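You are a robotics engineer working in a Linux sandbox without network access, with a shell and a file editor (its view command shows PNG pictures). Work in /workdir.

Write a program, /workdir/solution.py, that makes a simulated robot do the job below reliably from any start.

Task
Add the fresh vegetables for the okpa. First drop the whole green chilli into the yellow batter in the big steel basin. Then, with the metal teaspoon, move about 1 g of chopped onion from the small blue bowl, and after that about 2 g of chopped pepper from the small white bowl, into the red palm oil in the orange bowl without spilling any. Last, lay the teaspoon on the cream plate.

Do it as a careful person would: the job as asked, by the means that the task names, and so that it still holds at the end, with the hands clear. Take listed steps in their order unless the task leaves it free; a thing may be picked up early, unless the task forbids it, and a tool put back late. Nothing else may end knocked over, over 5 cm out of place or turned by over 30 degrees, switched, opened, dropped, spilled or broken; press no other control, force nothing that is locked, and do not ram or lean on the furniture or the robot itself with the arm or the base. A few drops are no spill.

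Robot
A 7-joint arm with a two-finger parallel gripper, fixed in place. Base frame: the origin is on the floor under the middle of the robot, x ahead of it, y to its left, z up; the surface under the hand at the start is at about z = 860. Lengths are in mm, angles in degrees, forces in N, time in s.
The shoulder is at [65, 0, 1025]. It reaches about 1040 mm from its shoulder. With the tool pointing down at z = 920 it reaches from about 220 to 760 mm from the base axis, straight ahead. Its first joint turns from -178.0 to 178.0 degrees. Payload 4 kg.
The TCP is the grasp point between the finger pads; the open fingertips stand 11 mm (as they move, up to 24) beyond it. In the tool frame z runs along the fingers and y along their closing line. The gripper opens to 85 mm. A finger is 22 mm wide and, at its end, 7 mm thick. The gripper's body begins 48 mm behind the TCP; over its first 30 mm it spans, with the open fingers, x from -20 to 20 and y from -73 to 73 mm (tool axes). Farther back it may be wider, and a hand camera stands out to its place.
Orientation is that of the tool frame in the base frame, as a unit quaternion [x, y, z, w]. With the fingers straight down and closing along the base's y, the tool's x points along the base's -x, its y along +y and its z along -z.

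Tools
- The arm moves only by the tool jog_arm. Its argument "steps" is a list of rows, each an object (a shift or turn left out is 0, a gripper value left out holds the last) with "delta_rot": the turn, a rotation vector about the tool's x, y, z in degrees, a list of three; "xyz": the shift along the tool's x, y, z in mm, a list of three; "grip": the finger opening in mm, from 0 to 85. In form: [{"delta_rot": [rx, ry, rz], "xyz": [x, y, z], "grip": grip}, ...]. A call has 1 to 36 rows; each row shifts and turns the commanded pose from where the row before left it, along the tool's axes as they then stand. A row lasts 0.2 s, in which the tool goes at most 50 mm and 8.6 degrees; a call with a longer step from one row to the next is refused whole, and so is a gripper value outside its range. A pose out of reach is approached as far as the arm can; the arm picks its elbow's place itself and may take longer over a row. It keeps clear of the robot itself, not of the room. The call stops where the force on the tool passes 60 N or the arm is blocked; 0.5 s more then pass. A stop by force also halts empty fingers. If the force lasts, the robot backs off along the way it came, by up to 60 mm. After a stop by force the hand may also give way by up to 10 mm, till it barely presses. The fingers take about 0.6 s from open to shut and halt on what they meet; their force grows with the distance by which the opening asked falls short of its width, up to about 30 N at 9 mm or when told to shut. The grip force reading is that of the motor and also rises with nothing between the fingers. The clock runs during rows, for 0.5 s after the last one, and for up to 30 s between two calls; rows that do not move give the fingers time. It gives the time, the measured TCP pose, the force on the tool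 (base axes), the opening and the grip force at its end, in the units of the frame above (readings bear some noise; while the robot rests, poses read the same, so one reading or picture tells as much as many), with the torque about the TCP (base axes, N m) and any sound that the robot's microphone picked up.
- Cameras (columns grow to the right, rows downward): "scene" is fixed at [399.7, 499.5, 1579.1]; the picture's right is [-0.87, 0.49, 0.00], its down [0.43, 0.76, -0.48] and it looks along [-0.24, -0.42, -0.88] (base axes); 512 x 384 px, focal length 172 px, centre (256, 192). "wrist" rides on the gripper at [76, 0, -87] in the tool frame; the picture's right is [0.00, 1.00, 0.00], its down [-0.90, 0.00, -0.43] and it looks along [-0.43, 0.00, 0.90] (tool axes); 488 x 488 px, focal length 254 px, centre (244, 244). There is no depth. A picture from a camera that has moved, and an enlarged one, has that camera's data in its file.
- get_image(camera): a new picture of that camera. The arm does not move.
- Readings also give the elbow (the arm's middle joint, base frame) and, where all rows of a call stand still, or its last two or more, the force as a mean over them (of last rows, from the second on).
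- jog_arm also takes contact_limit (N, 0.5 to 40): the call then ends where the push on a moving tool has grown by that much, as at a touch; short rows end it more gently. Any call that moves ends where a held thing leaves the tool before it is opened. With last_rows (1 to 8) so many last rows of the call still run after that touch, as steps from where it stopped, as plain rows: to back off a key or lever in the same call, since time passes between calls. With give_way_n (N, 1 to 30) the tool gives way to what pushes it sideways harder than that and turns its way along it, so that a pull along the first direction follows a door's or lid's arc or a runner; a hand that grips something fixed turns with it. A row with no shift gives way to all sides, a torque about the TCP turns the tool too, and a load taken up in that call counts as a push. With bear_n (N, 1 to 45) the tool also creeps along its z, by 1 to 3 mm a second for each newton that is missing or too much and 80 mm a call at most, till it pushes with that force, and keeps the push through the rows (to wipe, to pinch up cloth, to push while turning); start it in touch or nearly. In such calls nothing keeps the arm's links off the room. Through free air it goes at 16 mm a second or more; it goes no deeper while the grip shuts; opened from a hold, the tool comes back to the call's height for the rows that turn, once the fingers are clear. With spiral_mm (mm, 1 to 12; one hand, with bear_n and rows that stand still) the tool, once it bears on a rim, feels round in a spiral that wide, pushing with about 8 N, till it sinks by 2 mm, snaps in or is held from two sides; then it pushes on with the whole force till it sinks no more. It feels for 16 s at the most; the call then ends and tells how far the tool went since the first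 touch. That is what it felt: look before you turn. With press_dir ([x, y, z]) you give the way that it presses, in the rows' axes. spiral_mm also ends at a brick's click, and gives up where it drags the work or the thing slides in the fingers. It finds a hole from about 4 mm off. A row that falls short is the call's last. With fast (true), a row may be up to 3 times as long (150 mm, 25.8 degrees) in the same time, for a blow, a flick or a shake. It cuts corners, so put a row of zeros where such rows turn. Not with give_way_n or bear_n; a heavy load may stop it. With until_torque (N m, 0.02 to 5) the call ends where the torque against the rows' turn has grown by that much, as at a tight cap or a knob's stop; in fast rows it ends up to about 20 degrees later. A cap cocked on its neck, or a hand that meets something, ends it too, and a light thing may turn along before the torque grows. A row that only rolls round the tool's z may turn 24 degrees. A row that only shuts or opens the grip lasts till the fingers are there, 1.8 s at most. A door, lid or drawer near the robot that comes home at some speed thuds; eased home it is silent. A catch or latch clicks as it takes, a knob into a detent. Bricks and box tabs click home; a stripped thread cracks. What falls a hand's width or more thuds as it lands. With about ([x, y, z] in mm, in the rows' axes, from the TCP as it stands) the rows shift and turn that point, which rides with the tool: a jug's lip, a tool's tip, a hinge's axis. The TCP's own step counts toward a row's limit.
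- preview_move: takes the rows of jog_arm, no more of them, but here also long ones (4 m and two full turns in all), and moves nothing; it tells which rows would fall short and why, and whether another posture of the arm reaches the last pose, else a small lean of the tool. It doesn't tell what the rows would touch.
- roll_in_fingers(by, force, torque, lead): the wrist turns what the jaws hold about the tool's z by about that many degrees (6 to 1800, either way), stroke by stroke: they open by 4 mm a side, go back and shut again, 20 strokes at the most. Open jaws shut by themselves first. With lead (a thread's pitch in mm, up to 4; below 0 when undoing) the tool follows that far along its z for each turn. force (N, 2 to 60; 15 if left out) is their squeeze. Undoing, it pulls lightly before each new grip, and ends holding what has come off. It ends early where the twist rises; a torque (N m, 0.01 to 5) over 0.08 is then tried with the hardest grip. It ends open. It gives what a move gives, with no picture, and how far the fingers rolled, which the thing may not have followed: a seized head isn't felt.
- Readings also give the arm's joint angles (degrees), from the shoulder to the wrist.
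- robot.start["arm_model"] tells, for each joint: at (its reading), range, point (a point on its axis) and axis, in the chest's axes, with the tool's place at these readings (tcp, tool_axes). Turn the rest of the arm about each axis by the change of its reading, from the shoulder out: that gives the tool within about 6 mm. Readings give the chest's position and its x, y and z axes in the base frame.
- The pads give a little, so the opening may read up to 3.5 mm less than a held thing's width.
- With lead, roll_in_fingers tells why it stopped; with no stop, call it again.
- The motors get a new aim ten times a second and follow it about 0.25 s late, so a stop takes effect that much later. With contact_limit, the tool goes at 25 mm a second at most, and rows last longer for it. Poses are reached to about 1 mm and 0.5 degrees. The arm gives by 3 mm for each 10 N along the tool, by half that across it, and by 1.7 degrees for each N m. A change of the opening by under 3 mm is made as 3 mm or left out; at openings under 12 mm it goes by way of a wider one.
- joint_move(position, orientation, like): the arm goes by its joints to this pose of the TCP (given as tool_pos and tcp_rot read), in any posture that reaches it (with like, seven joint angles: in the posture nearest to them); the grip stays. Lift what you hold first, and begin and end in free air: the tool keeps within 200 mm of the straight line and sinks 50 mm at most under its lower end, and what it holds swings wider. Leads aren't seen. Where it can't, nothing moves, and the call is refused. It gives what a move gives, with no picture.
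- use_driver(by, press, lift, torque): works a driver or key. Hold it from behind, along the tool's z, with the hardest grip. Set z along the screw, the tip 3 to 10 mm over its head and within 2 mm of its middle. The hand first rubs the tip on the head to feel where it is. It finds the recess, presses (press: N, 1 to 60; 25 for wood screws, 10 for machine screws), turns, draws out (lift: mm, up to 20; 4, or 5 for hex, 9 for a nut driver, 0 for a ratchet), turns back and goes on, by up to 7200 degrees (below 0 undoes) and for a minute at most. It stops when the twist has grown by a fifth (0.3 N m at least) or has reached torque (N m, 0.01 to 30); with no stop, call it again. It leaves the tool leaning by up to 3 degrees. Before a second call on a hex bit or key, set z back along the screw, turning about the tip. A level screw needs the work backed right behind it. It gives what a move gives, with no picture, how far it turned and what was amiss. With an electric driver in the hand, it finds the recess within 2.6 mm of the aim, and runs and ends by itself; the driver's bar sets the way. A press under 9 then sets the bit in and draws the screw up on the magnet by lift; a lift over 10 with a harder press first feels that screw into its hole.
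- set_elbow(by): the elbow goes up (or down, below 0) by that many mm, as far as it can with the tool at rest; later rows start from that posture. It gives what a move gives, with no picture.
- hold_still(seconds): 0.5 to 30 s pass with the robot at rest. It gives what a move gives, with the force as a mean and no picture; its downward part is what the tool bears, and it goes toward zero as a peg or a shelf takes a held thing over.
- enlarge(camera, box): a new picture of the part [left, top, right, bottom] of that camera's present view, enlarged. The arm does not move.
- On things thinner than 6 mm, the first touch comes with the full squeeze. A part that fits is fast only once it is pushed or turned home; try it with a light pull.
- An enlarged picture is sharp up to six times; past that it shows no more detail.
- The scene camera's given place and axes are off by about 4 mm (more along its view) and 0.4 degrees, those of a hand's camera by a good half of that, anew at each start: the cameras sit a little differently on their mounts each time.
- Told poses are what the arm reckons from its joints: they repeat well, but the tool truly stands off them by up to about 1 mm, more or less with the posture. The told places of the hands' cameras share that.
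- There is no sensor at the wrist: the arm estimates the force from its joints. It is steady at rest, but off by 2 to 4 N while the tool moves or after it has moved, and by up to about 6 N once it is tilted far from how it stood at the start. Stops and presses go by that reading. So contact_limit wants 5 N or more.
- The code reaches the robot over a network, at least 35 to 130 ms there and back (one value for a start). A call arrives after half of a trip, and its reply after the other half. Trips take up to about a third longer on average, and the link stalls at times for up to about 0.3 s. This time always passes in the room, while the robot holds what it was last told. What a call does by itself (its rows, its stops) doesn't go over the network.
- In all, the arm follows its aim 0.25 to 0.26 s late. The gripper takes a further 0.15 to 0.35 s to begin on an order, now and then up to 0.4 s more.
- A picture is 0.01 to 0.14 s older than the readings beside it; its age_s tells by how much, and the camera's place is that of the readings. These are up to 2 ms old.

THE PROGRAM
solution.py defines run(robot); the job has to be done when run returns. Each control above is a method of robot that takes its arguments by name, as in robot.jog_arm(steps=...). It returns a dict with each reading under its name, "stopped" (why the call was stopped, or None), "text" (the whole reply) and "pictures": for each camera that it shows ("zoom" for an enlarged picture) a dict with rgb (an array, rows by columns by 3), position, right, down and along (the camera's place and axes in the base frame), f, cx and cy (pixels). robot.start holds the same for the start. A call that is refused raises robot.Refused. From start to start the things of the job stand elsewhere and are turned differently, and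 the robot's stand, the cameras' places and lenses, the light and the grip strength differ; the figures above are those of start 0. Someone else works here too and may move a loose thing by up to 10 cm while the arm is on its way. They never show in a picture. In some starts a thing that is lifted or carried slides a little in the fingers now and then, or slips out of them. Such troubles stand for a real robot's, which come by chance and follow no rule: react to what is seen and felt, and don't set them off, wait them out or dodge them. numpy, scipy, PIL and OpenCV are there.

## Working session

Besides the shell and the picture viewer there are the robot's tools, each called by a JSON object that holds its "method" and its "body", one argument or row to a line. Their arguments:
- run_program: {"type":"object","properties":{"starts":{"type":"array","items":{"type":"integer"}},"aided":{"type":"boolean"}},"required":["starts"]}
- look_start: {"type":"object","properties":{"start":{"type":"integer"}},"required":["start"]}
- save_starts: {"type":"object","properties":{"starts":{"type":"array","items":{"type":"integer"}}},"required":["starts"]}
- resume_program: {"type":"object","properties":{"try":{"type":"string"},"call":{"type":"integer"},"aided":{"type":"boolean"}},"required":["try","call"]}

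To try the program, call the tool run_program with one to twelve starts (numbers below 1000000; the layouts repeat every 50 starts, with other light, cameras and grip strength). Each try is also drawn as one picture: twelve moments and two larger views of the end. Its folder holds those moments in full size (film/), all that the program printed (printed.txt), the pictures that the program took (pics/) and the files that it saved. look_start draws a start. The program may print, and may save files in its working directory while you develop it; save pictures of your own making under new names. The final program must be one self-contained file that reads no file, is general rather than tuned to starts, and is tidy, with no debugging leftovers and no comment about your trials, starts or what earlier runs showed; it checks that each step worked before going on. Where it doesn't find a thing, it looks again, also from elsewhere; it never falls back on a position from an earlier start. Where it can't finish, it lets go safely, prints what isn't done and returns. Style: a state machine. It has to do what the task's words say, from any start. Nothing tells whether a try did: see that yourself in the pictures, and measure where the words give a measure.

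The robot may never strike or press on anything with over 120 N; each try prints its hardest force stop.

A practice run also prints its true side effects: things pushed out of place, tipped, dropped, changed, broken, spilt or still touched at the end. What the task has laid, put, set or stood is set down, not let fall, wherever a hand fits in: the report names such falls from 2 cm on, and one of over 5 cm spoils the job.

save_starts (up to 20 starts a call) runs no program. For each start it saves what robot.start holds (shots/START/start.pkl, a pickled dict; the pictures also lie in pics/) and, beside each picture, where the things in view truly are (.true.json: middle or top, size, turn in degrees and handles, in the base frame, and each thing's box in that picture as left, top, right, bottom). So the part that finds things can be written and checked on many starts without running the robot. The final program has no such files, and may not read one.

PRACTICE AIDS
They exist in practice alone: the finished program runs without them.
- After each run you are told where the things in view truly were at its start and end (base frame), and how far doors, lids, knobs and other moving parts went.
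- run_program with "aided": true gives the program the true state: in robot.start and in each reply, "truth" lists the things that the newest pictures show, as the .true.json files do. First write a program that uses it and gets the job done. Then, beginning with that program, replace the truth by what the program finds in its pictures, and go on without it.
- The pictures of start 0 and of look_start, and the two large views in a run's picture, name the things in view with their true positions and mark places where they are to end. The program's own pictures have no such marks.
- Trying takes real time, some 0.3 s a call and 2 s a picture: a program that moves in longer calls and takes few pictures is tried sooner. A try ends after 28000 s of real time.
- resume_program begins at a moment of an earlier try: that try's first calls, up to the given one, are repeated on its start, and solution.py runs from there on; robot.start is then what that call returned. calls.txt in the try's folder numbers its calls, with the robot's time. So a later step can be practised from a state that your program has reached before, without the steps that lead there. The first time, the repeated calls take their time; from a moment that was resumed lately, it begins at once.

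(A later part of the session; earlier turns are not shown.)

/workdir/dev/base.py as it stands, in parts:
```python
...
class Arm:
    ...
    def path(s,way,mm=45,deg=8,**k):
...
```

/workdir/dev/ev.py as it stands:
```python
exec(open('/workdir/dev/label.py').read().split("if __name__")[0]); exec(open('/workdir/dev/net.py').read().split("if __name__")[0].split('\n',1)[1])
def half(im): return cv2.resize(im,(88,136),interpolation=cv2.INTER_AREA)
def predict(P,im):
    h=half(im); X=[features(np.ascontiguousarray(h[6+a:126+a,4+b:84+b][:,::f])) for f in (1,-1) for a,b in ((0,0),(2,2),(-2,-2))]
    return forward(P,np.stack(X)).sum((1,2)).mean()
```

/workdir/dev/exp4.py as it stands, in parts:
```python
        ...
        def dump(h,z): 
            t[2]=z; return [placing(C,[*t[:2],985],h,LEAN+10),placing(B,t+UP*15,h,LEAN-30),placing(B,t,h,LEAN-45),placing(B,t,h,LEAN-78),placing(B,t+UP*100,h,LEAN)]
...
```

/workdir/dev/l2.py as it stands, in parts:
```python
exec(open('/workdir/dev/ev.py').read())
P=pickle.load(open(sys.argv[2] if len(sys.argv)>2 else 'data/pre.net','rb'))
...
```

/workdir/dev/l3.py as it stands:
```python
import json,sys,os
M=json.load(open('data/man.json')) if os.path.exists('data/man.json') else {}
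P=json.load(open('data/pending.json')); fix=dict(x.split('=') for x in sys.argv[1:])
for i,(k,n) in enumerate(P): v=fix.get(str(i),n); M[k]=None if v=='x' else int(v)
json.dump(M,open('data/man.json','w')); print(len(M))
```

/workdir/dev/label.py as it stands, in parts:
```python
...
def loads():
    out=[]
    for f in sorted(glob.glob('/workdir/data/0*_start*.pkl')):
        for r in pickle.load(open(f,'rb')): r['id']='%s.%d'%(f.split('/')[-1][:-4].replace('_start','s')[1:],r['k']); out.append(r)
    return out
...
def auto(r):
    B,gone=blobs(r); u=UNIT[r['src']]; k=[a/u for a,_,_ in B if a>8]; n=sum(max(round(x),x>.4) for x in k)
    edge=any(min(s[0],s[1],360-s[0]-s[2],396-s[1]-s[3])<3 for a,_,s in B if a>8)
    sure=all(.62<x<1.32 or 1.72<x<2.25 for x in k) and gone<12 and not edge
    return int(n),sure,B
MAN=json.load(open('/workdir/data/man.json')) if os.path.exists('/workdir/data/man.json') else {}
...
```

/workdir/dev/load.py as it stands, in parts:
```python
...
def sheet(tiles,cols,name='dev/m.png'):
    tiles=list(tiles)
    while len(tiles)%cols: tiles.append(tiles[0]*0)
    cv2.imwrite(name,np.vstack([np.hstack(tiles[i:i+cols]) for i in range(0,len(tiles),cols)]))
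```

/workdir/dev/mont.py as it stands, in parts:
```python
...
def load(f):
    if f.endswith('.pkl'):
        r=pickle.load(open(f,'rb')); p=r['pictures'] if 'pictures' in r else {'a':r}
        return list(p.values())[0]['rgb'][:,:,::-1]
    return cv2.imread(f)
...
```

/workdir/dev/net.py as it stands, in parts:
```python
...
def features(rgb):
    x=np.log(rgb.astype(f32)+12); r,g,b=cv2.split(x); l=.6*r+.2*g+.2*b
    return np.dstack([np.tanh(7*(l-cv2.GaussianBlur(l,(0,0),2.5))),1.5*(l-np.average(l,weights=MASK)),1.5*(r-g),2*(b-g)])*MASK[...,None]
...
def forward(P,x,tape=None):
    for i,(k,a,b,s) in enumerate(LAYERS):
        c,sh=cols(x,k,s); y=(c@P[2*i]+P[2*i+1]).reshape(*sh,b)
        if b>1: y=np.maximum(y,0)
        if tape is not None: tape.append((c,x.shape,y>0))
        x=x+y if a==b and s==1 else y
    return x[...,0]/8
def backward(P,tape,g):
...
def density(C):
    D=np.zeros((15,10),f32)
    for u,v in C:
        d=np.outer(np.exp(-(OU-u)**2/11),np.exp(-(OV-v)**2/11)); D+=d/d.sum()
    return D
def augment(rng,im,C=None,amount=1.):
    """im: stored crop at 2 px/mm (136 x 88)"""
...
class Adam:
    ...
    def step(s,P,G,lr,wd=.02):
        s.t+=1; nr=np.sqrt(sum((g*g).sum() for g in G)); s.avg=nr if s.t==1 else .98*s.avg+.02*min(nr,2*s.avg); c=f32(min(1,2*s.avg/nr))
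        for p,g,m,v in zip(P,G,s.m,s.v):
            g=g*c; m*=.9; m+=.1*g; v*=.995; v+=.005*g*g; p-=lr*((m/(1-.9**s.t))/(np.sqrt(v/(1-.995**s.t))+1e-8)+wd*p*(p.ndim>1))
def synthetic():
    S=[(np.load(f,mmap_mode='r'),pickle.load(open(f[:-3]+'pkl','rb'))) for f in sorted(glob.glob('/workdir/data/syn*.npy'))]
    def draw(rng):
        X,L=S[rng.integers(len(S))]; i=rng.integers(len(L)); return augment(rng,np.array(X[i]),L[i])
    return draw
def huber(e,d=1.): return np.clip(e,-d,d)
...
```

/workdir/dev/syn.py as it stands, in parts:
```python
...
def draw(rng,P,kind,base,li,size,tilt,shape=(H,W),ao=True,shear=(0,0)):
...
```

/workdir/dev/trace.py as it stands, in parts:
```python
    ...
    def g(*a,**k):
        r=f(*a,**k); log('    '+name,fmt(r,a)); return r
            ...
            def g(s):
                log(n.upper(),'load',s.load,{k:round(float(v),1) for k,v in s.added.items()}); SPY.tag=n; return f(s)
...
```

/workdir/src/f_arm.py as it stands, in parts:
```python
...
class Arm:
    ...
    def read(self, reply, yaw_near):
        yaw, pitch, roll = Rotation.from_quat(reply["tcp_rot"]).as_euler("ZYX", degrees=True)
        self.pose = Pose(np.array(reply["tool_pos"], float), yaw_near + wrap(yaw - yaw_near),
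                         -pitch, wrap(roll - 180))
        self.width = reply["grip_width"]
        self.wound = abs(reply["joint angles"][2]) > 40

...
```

View /workdir/dev/m.png

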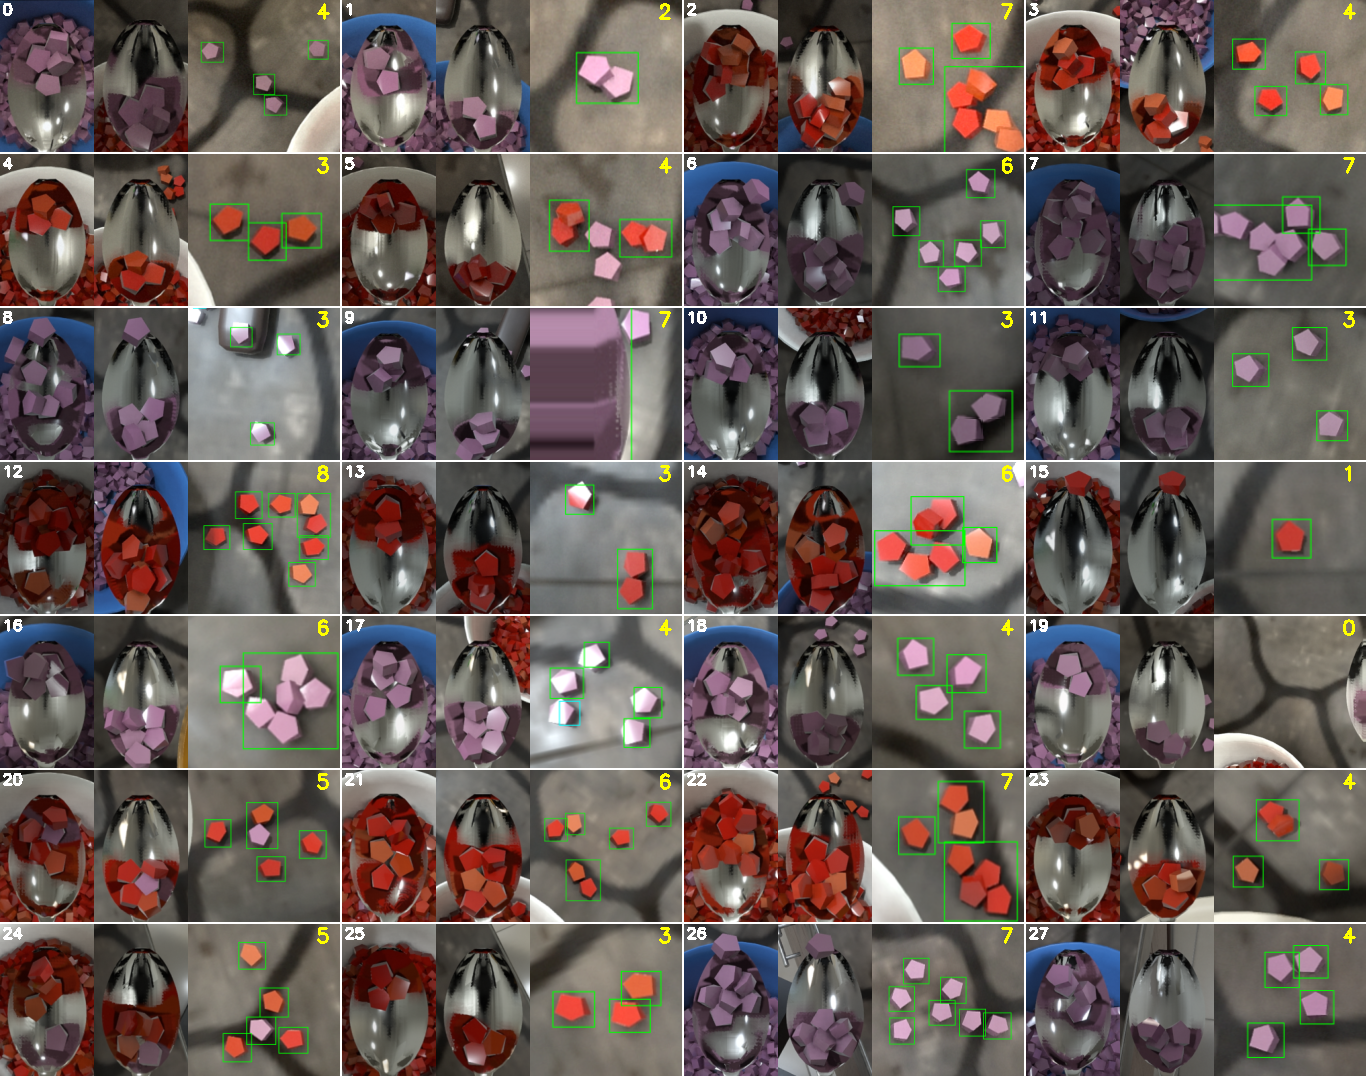

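```bash
cd /workdir; python dev/l3.py 0=x 8=x 9=x 17=5 19=2 7=x 14=x 2=x; python dev/l2.py 28
```

```text
156
139 139
```

View /workdir/dev/m.png

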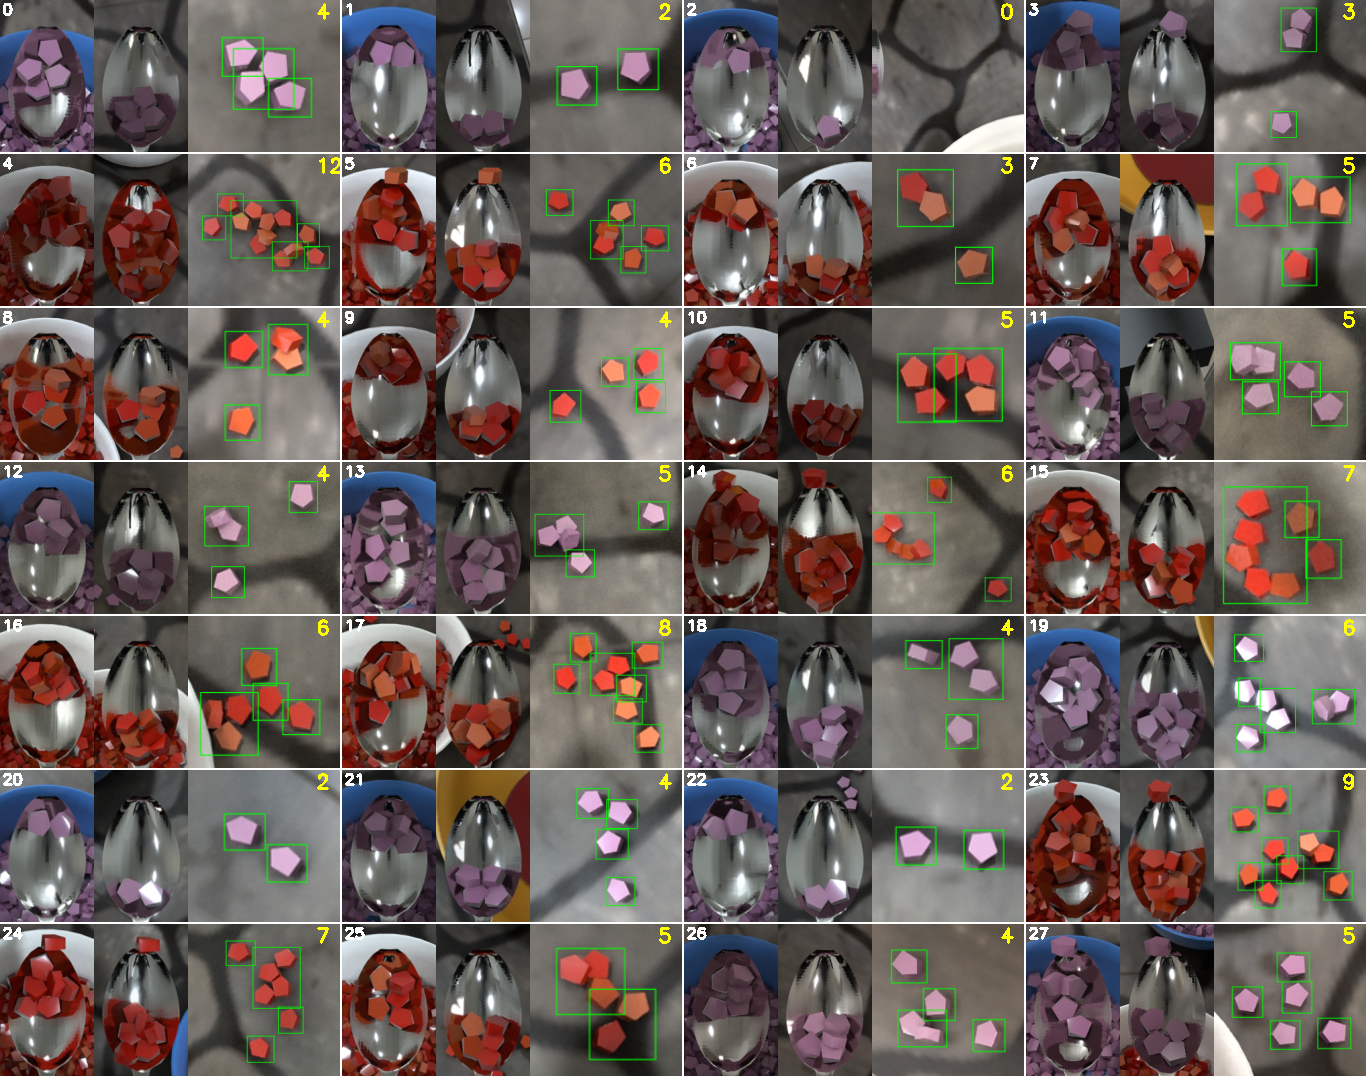

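```bash
cd /workdir; python dev/l3.py 2=x 4=x 14=x 19=7 26=5; python dev/l2.py 28
```

```text
184
111 111
```

View /workdir/dev/m.png

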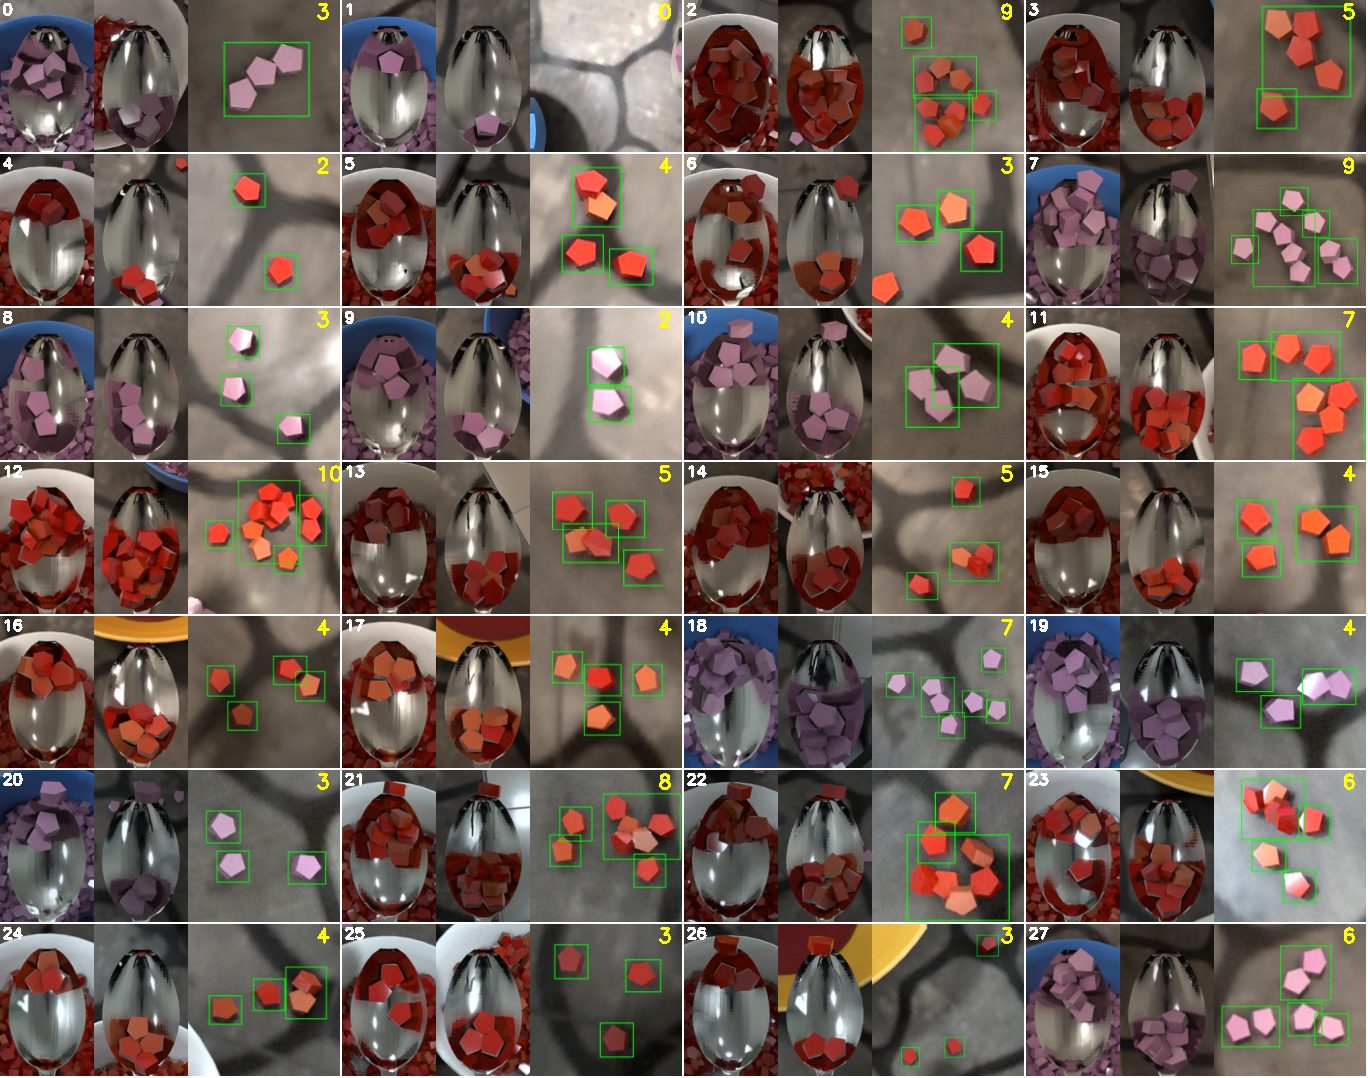

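```bash
cd /workdir; python dev/l3.py 1=1 23=x; python dev/l2.py 28
```

```text
212
83 83
```

View /workdir/dev/m.png

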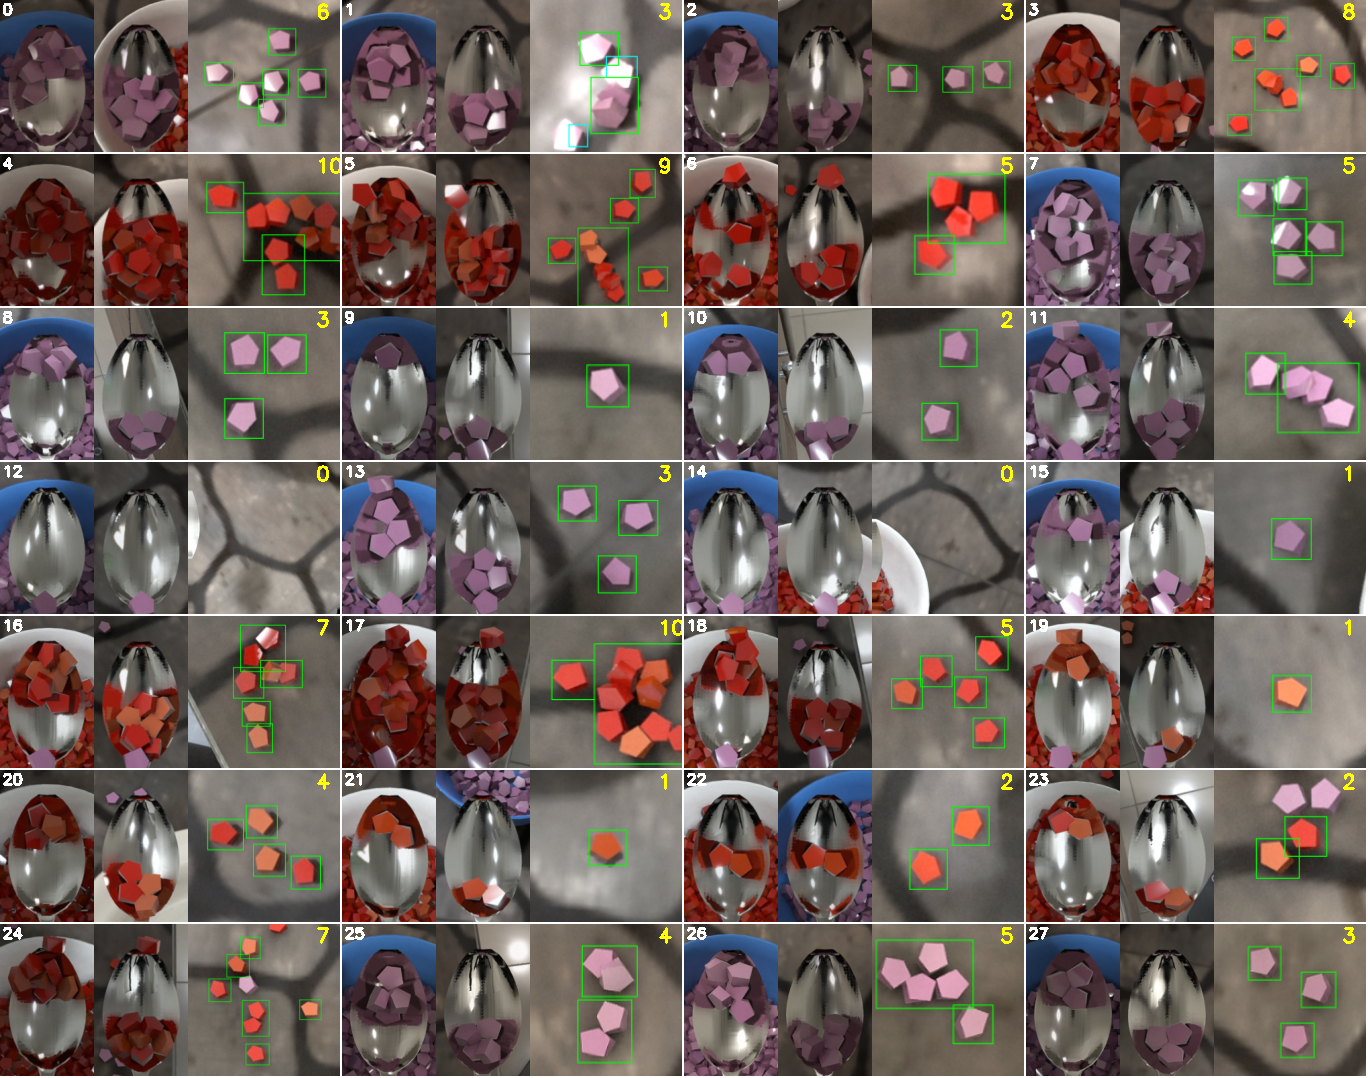

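```bash
cd /workdir; python -c "
import json; print([p[0] for p in json.load(open('data/pending.json'))])"; python dev/l3.py 1=x 4=x 6=4 16=x 17=x 21=2 ; python dev/l2.py 28
```

```text
['32s21.1', '32s21.2', '32s21.4', '32s21.6', '32s21.7', '32s21.8', '32s21.10', '36s22.0', '36s22.1', '36s22.2', '36s22.3', '36s22.4', '36s22.5', '36s22.6', '36s22.7', '36s22.8', '36s22.9', '36s22.10', '36s22.11', '36s22.12', '36s22.13', '36s22.14', '36s22.15', '36s22.17', '36s22.19', '36s23.0', '36s23.1', '36s23.3']
240
55 55
```

View /workdir/dev/m.png

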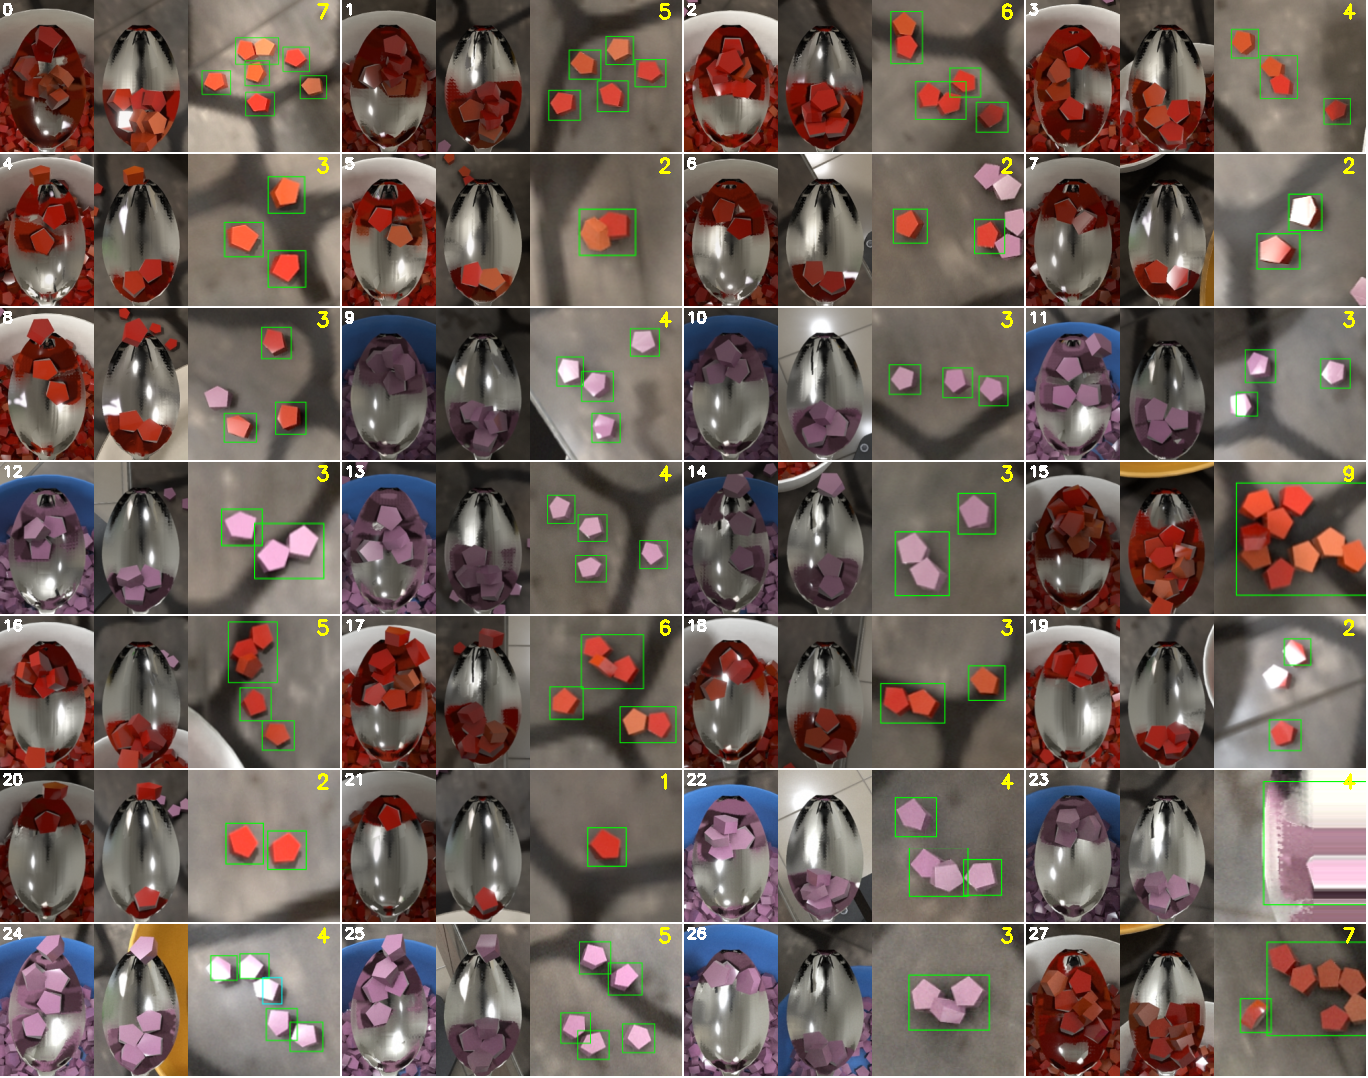

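```bash
cd /workdir; python -c "
import json; print([p[0] for p in json.load(open('data/pending.json'))][15:17])"; python dev/l3.py 11=x 15=x 16=x 19=3 23=x 24=5 27=x ; python dev/l2.py 28
```

```text
['36s24.9', '36s24.10']
268
27 27
```

View /workdir/dev/m.png

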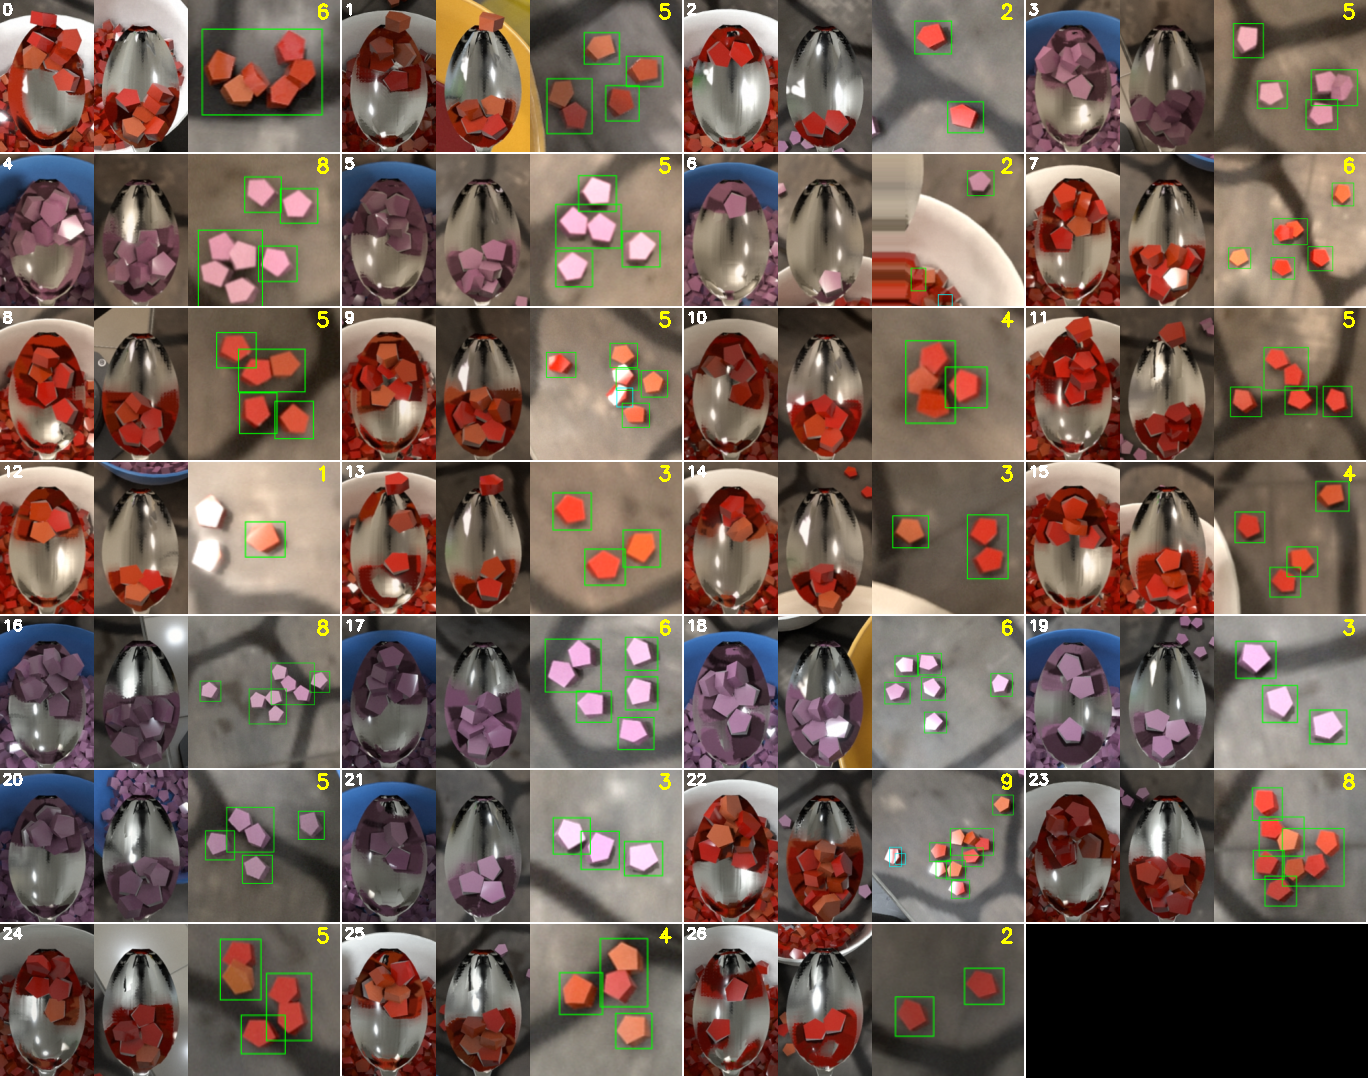

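```bash
cd /workdir; python dev/l3.py 4=7 6=1 9=6 12=3 22=x; cat > dev/l4.py <<'E'
exec(open('/workdir/dev/ev.py').read())
L=[r for r in loads() if r['id'] in MAN and MAN[r['id']] is None]; T=[]; Z=250
skip=json.load(open('data/hopeless.json')) if os.path.exists('data/hopeless.json') else []
L=[r for r in L if r['id'] not in skip][:int(sys.argv[1])]
for i,r in enumerate(L):
    n,sure,B=auto(r); im=r['B'].astype(np.float32)
    im=np.clip(255*(im/max(np.percentile(im,99.5),150))**.9,0,255).astype(np.uint8)
    big=[b for b in B if b[0]>10]
    if big:
        lo=np.min([b[2][:2] for b in big],0); hi=np.max([b[2][:2]+b[2][2:] for b in big],0); c=(lo+hi)/2; h=max((hi-lo).max()/2+25,70)
    else: c,h=np.array([180,198]),190
    cut=lambda im,Z:cv2.resize(cv2.getRectSubPix(im,(int(2*h),)*2,tuple(map(float,c))),(Z,Z),interpolation=cv2.INTER_CUBIC)[...,::-1].copy()
    im=cut(im,Z); 
    v=[cv2.resize(x['img'][20:270,18:158],(70,Z//2),interpolation=cv2.INTER_AREA)[...,::-1] for x in (r['views'][0],r['views'][-1])]
    im=np.hstack([np.vstack(v),im]); im[-50:,-50:]=cut(r['A'],50)
    cv2.putText(im,'%d'%i,(2,14),0,.5,(255,255,255),2); cv2.putText(im,str(n),(im.shape[1]-26,18),0,.65,(0,255,255),2); im[-2:]=im[:,-2:]=255; T.append(im)
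sheet(T,5); json.dump([(r['id'],auto(r)[0]) for r in L],open('data/pending.json','w')); print([r['id'] for r in L])
E
python dev/l4.py 30
```

```text
295
['27s1.9', '27s3.5', '27s3.7', '27s3.10', '29s10.0', '29s10.1', '29s6.1', '29s7.3', '29s7.8', '29s8.1', '29s8.2', '29s8.3', '29s8.8', '32s14.4', '32s14.6', '32s15.6', '32s20.8', '32s21.2', '32s21.7', '36s22.9', '36s22.10', '36s24.2', '36s24.9', '36s24.10', '36s26.1', '36s26.9', '36s28.9']
```

View /workdir/dev/m.png

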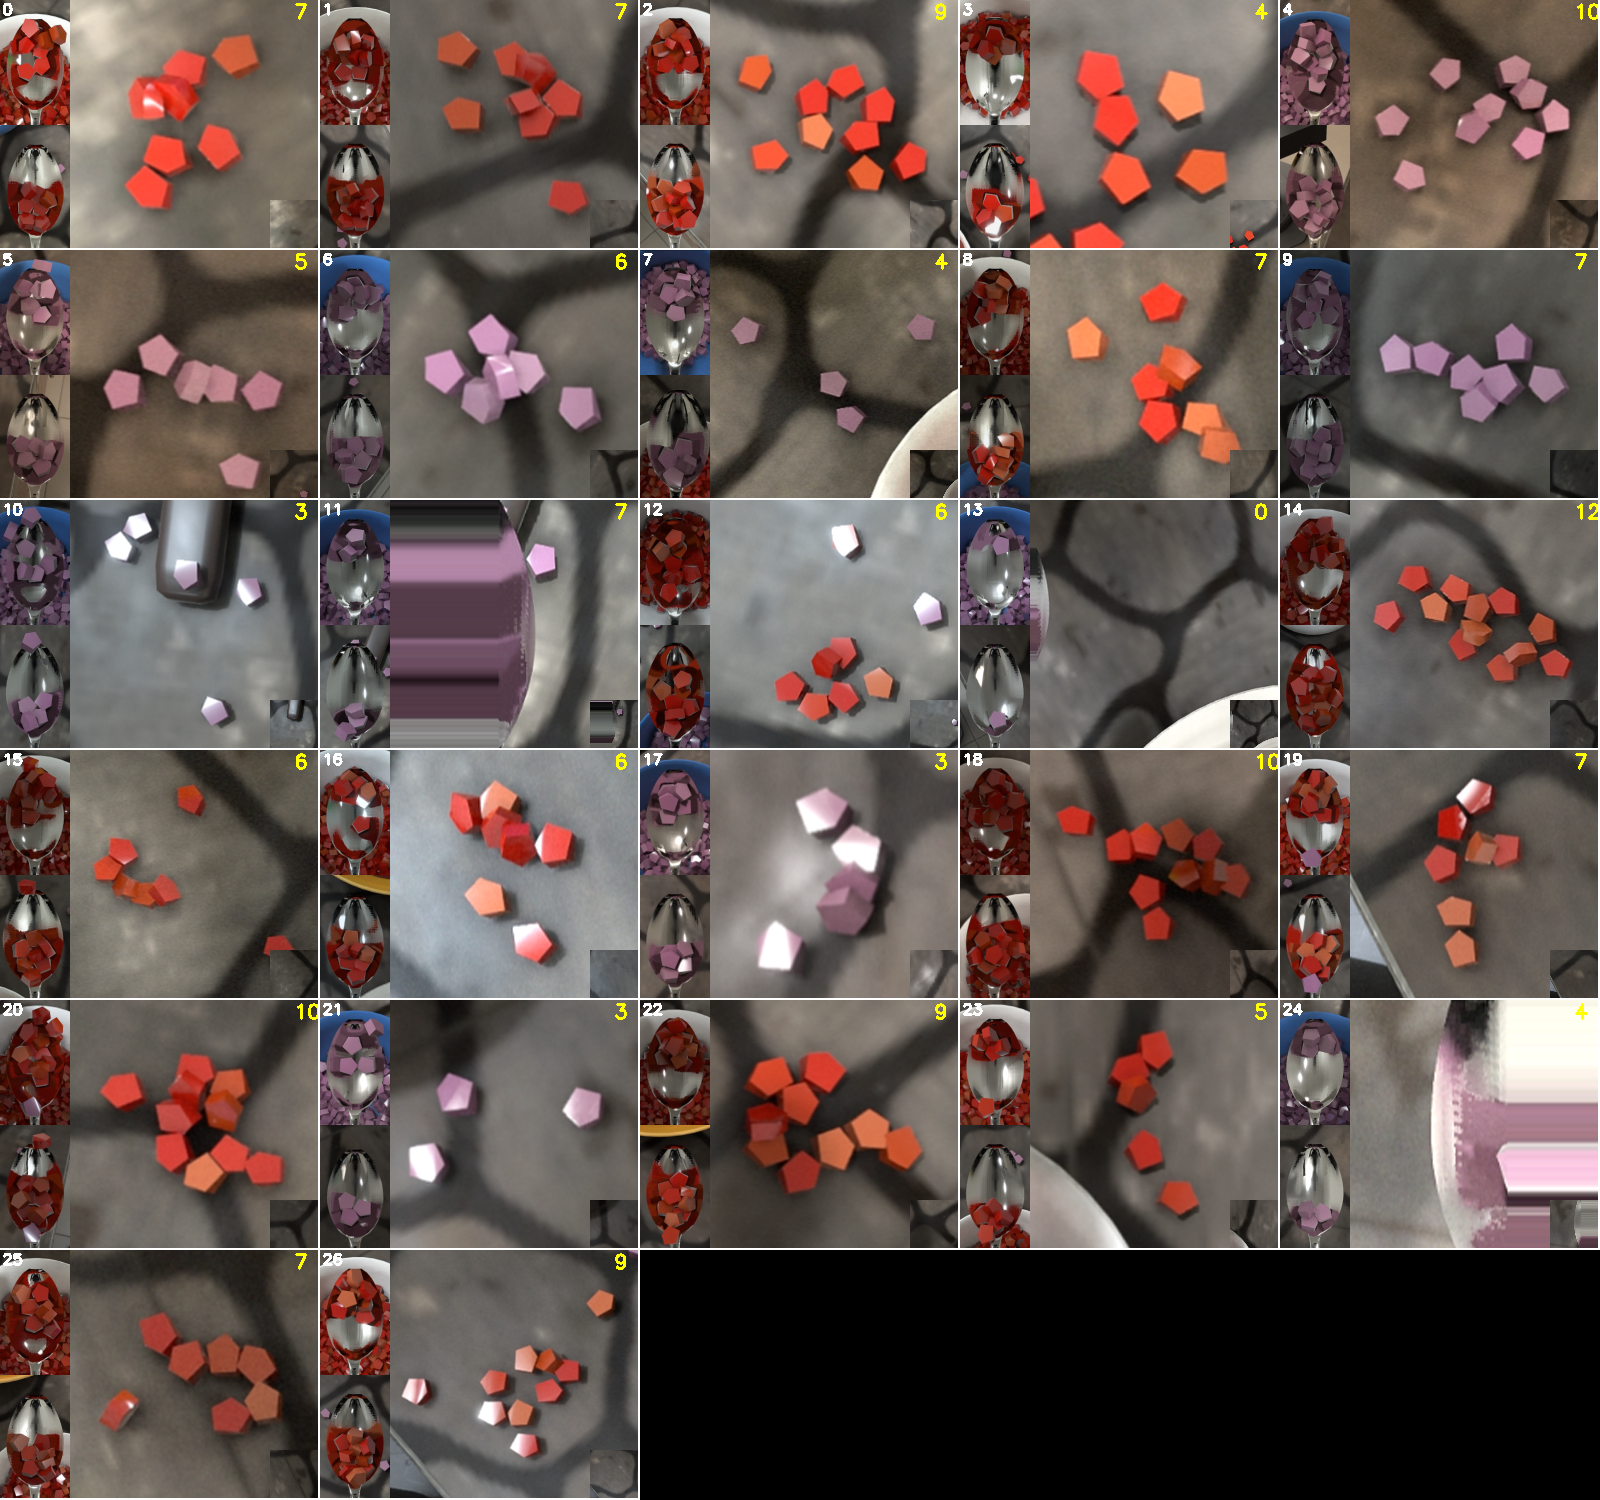

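```bash
cd /workdir; python dev/l3.py 0=8 1=8 2=9 3=x 4=9 5=5 6=6 7=x 8=7 9=7 10=x 11=x 12=7 13=x 14=12 15=7 16=7 17=5 18=10 19=7 20=10 21=x 22=9 23=x 24=x 25=7 26=9
python - <<'E'
import json
M=json.load(open('data/man.json')); json.dump([k for k,v in M.items() if v is None],open('data/hopeless.json','w'))
E
tail -3 data/pre.log
cat > dev/ft.py <<'E'
exec(open('/workdir/dev/ev.py').read())
def dataset():
    pre=pickle.load(open('data/pre.net','rb')); D=[]
    for r in loads():
        n=MAN.get(r['id']); run=r['id'].split('.')[0]
        if n is not None: D.append(dict(id=r['id'],run=run,n=n,src=r['src'],ims=[half(v['img']) for v in r['views']]))
        e=[half(v['img']) for v in r['empty'] if predict(pre,v['img'])<.4]
        if e: D.append(dict(id=r['id']+'e',run=run,n=0,src='empty',ims=e))
    return D
def pred(P,h):
    X=[features(np.ascontiguousarray(h[6+a:126+a,4+b:84+b][:,::f])) for f in (1,-1) for a,b in ((0,0),(2,2),(-2,-2))]
    return forward(P,np.stack(X)).sum((1,2)).mean()
def tune(D,N,seed=0,lr=1e-3,wr=.03,R=12,S=12,init='data/pre.net'):
    rng=np.random.default_rng(seed); P=pickle.load(open(init,'rb')); opt=Adam(P); draw=synthetic()
    for it in range(N):
        syn=[draw(rng) for _ in range(S)]; ds=[D[i] for i in rng.integers(len(D),size=R)]
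        x=np.stack([s[0] for s in syn]+[augment(rng,d['ims'][rng.integers(len(d['ims']))])[0] for d in ds]); T=np.stack([density(s[1]) for s in syn]); tape=[]
        y=forward(P,x,tape); g=np.zeros_like(y); e=(y[:S]-T).sum((1,2)); g[:S]=(y[:S]-T)+.01*huber(e)[:,None,None]
        n=np.array([d['n'] for d in ds]); e=y[S:].sum((1,2))-n; g[S:]=wr*(huber(e,.7)*np.where(n<1,1.5,1))[:,None,None]+np.minimum(y[S:],0)
        opt.step(P,backward(P,tape,g),lr*min(1,it/100+.01)*(.02+.98*(1-it/N)))
    return P
def table(R):
    for src in ('onion','pepper'):
        for lo,hi in ((0,2),(3,4),(5,6),(7,8),(9,20)):
            Y=np.array([[p[0]-n,p[1]-n,p[-1]-n] for _,s,n,p in R if s==src and lo<=n<=hi and len(p)>2])
            if len(Y): print(src,lo,hi,len(Y),Y.mean(0).round(2),Y.std(0).round(2),'two %.2f three %.2f'%(Y[:,:2].mean(1).std(),Y.mean(1).std()))
    E=np.array([x for _,s,n,p in R if s=='empty' for x in p]); print('empty',E.min().round(2),E.max().round(2))
    Y=np.array([[p[0]-n,p[1]-n,p[-1]-n] for _,s,n,p in R if s!='empty' and len(p)>2]); print('rms',np.sqrt((Y**2).mean(0)).round(3),'two %.3f three %.3f'%(np.sqrt((Y[:,:2].mean(1)**2).mean()),np.sqrt((Y.mean(1)**2).mean())))
if __name__=='__main__':
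    D=dataset(); runs=sorted({d['run'] for d in D}); R=[]; kw=eval('dict(%s)'%sys.argv[1]); t0=time.time()
    for f in range(3):
        test=runs[f::3]; P=tune([d for d in D if d['run'] not in test],**kw)
        R+=[(d['id'],d['src'],d['n'],[pred(P,h) for h in d['ims']]) for d in D if d['run'] in test]
    print(kw,'%.0fs'%(time.time()-t0)); table(R); pickle.dump(R,open('data/cv%s.pkl'%sys.argv[2],'wb'))
E
export OMP_NUM_THREADS=1 OPENBLAS_NUM_THREADS=1
python dev/ft.py N=1500 a > data/cva.log 2>&1 & python dev/ft.py N=1500,wr=.1 b > data/cvb.log 2>&1; wait; cat data/cva.log data/cvb.log
```

```text
295
44999 2345s [0.792 0.37 ]
47499 2505s [0.788 0.367]
49999 2670s [0.769 0.363]
{'N': 1500} 292s
onion 0 2 54 [ 0.24 -0.    0.01] [0.47 0.35 0.35] two 0.31 three 0.29
onion 3 4 48 [0.3  0.17 0.13] [0.67 0.47 0.43] two 0.50 three 0.44
onion 5 6 27 [0.24 0.09 0.12] [1.08 0.6  0.57] two 0.69 three 0.57
onion 7 8 7 [-0.07  0.49  0.42] [1.72 0.57 0.49] two 0.76 three 0.51
onion 9 20 2 [ 1.55 -0.89 -1.42] [2.02 0.9  1.83] two 1.46 three 1.58
pepper 0 2 48 [ 0.2  -0.12 -0.02] [0.41 0.28 0.31] two 0.30 three 0.26
pepper 3 4 40 [ 0.27 -0.04  0.03] [0.75 0.51 0.58] two 0.47 three 0.46
pepper 5 6 28 [ 0.58 -0.21 -0.12] [0.82 0.79 0.61] two 0.58 three 0.53
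pepper 7 8 22 [-0.53 -0.36 -0.29] [1.38 0.97 1.06] two 1.09 three 1.02
pepper 9 20 11 [-0.67 -0.47 -0.49] [2.04 0.94 1.02] two 1.42 three 1.20
empty -0.02 0.16
rms [0.969 0.605 0.615] two 0.655 three 0.585
{'N': 1500, 'wr': 0.1} 293s
onion 0 2 54 [ 0.13 -0.01  0.01] [0.36 0.34 0.34] two 0.27 three 0.27
onion 3 4 48 [0.15 0.09 0.07] [0.55 0.42 0.38] two 0.43 three 0.39
onion 5 6 27 [0.02 0.   0.04] [0.9  0.58 0.49] two 0.60 three 0.51
onion 7 8 7 [-0.23  0.34  0.29] [1.53 0.55 0.48] two 0.67 three 0.44
onion 9 20 2 [ 1.02 -1.03 -1.46] [1.6  0.87 1.75] two 1.24 three 1.41
pepper 0 2 48 [ 0.1  -0.07  0.  ] [0.33 0.25 0.25] two 0.27 three 0.23
pepper 3 4 40 [ 0.1  -0.02  0.01] [0.63 0.42 0.48] two 0.41 three 0.39
pepper 5 6 28 [ 0.4  -0.11 -0.09] [0.67 0.64 0.47] two 0.48 three 0.42
pepper 7 8 22 [-0.53 -0.28 -0.23] [1.18 0.82 0.9 ] two 0.92 three 0.86
pepper 9 20 11 [-0.73 -0.36 -0.38] [1.83 0.82 0.82] two 1.26 three 1.06
empty -0.02 0.17
rms [0.809 0.522 0.524] two 0.560 three 0.502
```

```bash
cd /workdir; export OMP_NUM_THREADS=1 OPENBLAS_NUM_THREADS=1
(python dev/ft.py N=6000,wr=.2,lr=1.5e-3 c > data/cvc.log 2>&1 &) 
cat > dev/mass.py <<'E'
exec(open('/workdir/dev/ev.py').read())
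tot={'27s1':5,'27s2':5,'27s3':7,'29s6':3,'29s7':6,'29s8':6,'29s9':7,'29s10':2,'29s11':1,'29s12':7,'32s14':8,'32s15':6,'32s16':6,'32s18':6,'32s19':9,'32s20':7,'32s21':8,'36s22':8,'36s23':7,'36s24':7,'36s26':6,'36s27':9,'36s28':9}
L=loads(); A=[];b=[]
guess={'27s3.10':5,'29s7.3':5,'29s8.2':5,'29s8.3':3,'32s14.4':1,'36s24.2':3,'36s24.10':5,'36s26.1':3}
for k,t in tot.items():
    c=[sum((MAN[r['id']] if MAN[r['id']] is not None else guess[r['id']]) for r in L if r['id'].split('.')[0]==k and r['src']==s) for s in('onion','pepper')]
    print(k,c,t,round(c[0]*.145+c[1]*.112,2)); A.append(c); b.append(t)
A=np.array(A,float);b=np.array(b,float); x=np.linalg.lstsq(A,b,rcond=None)[0]; r=A@x-b; print(x,r.std(),np.sqrt(np.diag(np.linalg.inv(A.T@A)))*r.std())
E
python dev/mass.py; ls runs | tail -8; ls runs/036_start22 | head -20; grep -n -i -E "spil|gram| g " runs/036_start22/*.txt | head
```

```text
27s1 [13, 33] 5 5.58
27s2 [11, 26] 5 4.51
27s3 [21, 36] 7 7.08
29s6 [19, 0] 3 2.75
29s7 [21, 24] 6 5.73
29s8 [27, 19] 6 6.04
29s9 [19, 32] 7 6.34
29s10 [14, 0] 2 2.03
29s11 [7, 0] 1 1.01
29s12 [22, 26] 7 6.1
32s14 [21, 40] 8 7.53
32s15 [19, 28] 6 5.89
32s16 [19, 21] 6 5.11
32s18 [18, 25] 6 5.41
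32s19 [20, 40] 9 7.38
32s20 [21, 34] 7 6.85
32s21 [24, 34] 8 7.29
36s22 [19, 41] 8 7.35
36s23 [19, 36] 7 6.79
36s24 [21, 33] 7 6.74
36s26 [24, 20] 6 5.72
36s27 [25, 41] 9 8.22
36s28 [33, 35] 9 8.7
[0.15049891 0.12227127] 0.41155553072719214 [0.01102664 0.00760107]
036_start25
036_start26
036_start27
036_start28
036_start29
037_start25
037_start3
037_start9
calls.txt
film
film.png
log.txt
mount.pkl
pics
printed.txt
rec.pkl
solution.py
v001.pkl
v006.pkl
v007.pkl
v010.pkl
v011.pkl
v014.pkl
v015.pkl
v018.pkl
v019.pkl
v020.pkl
v024.pkl
```

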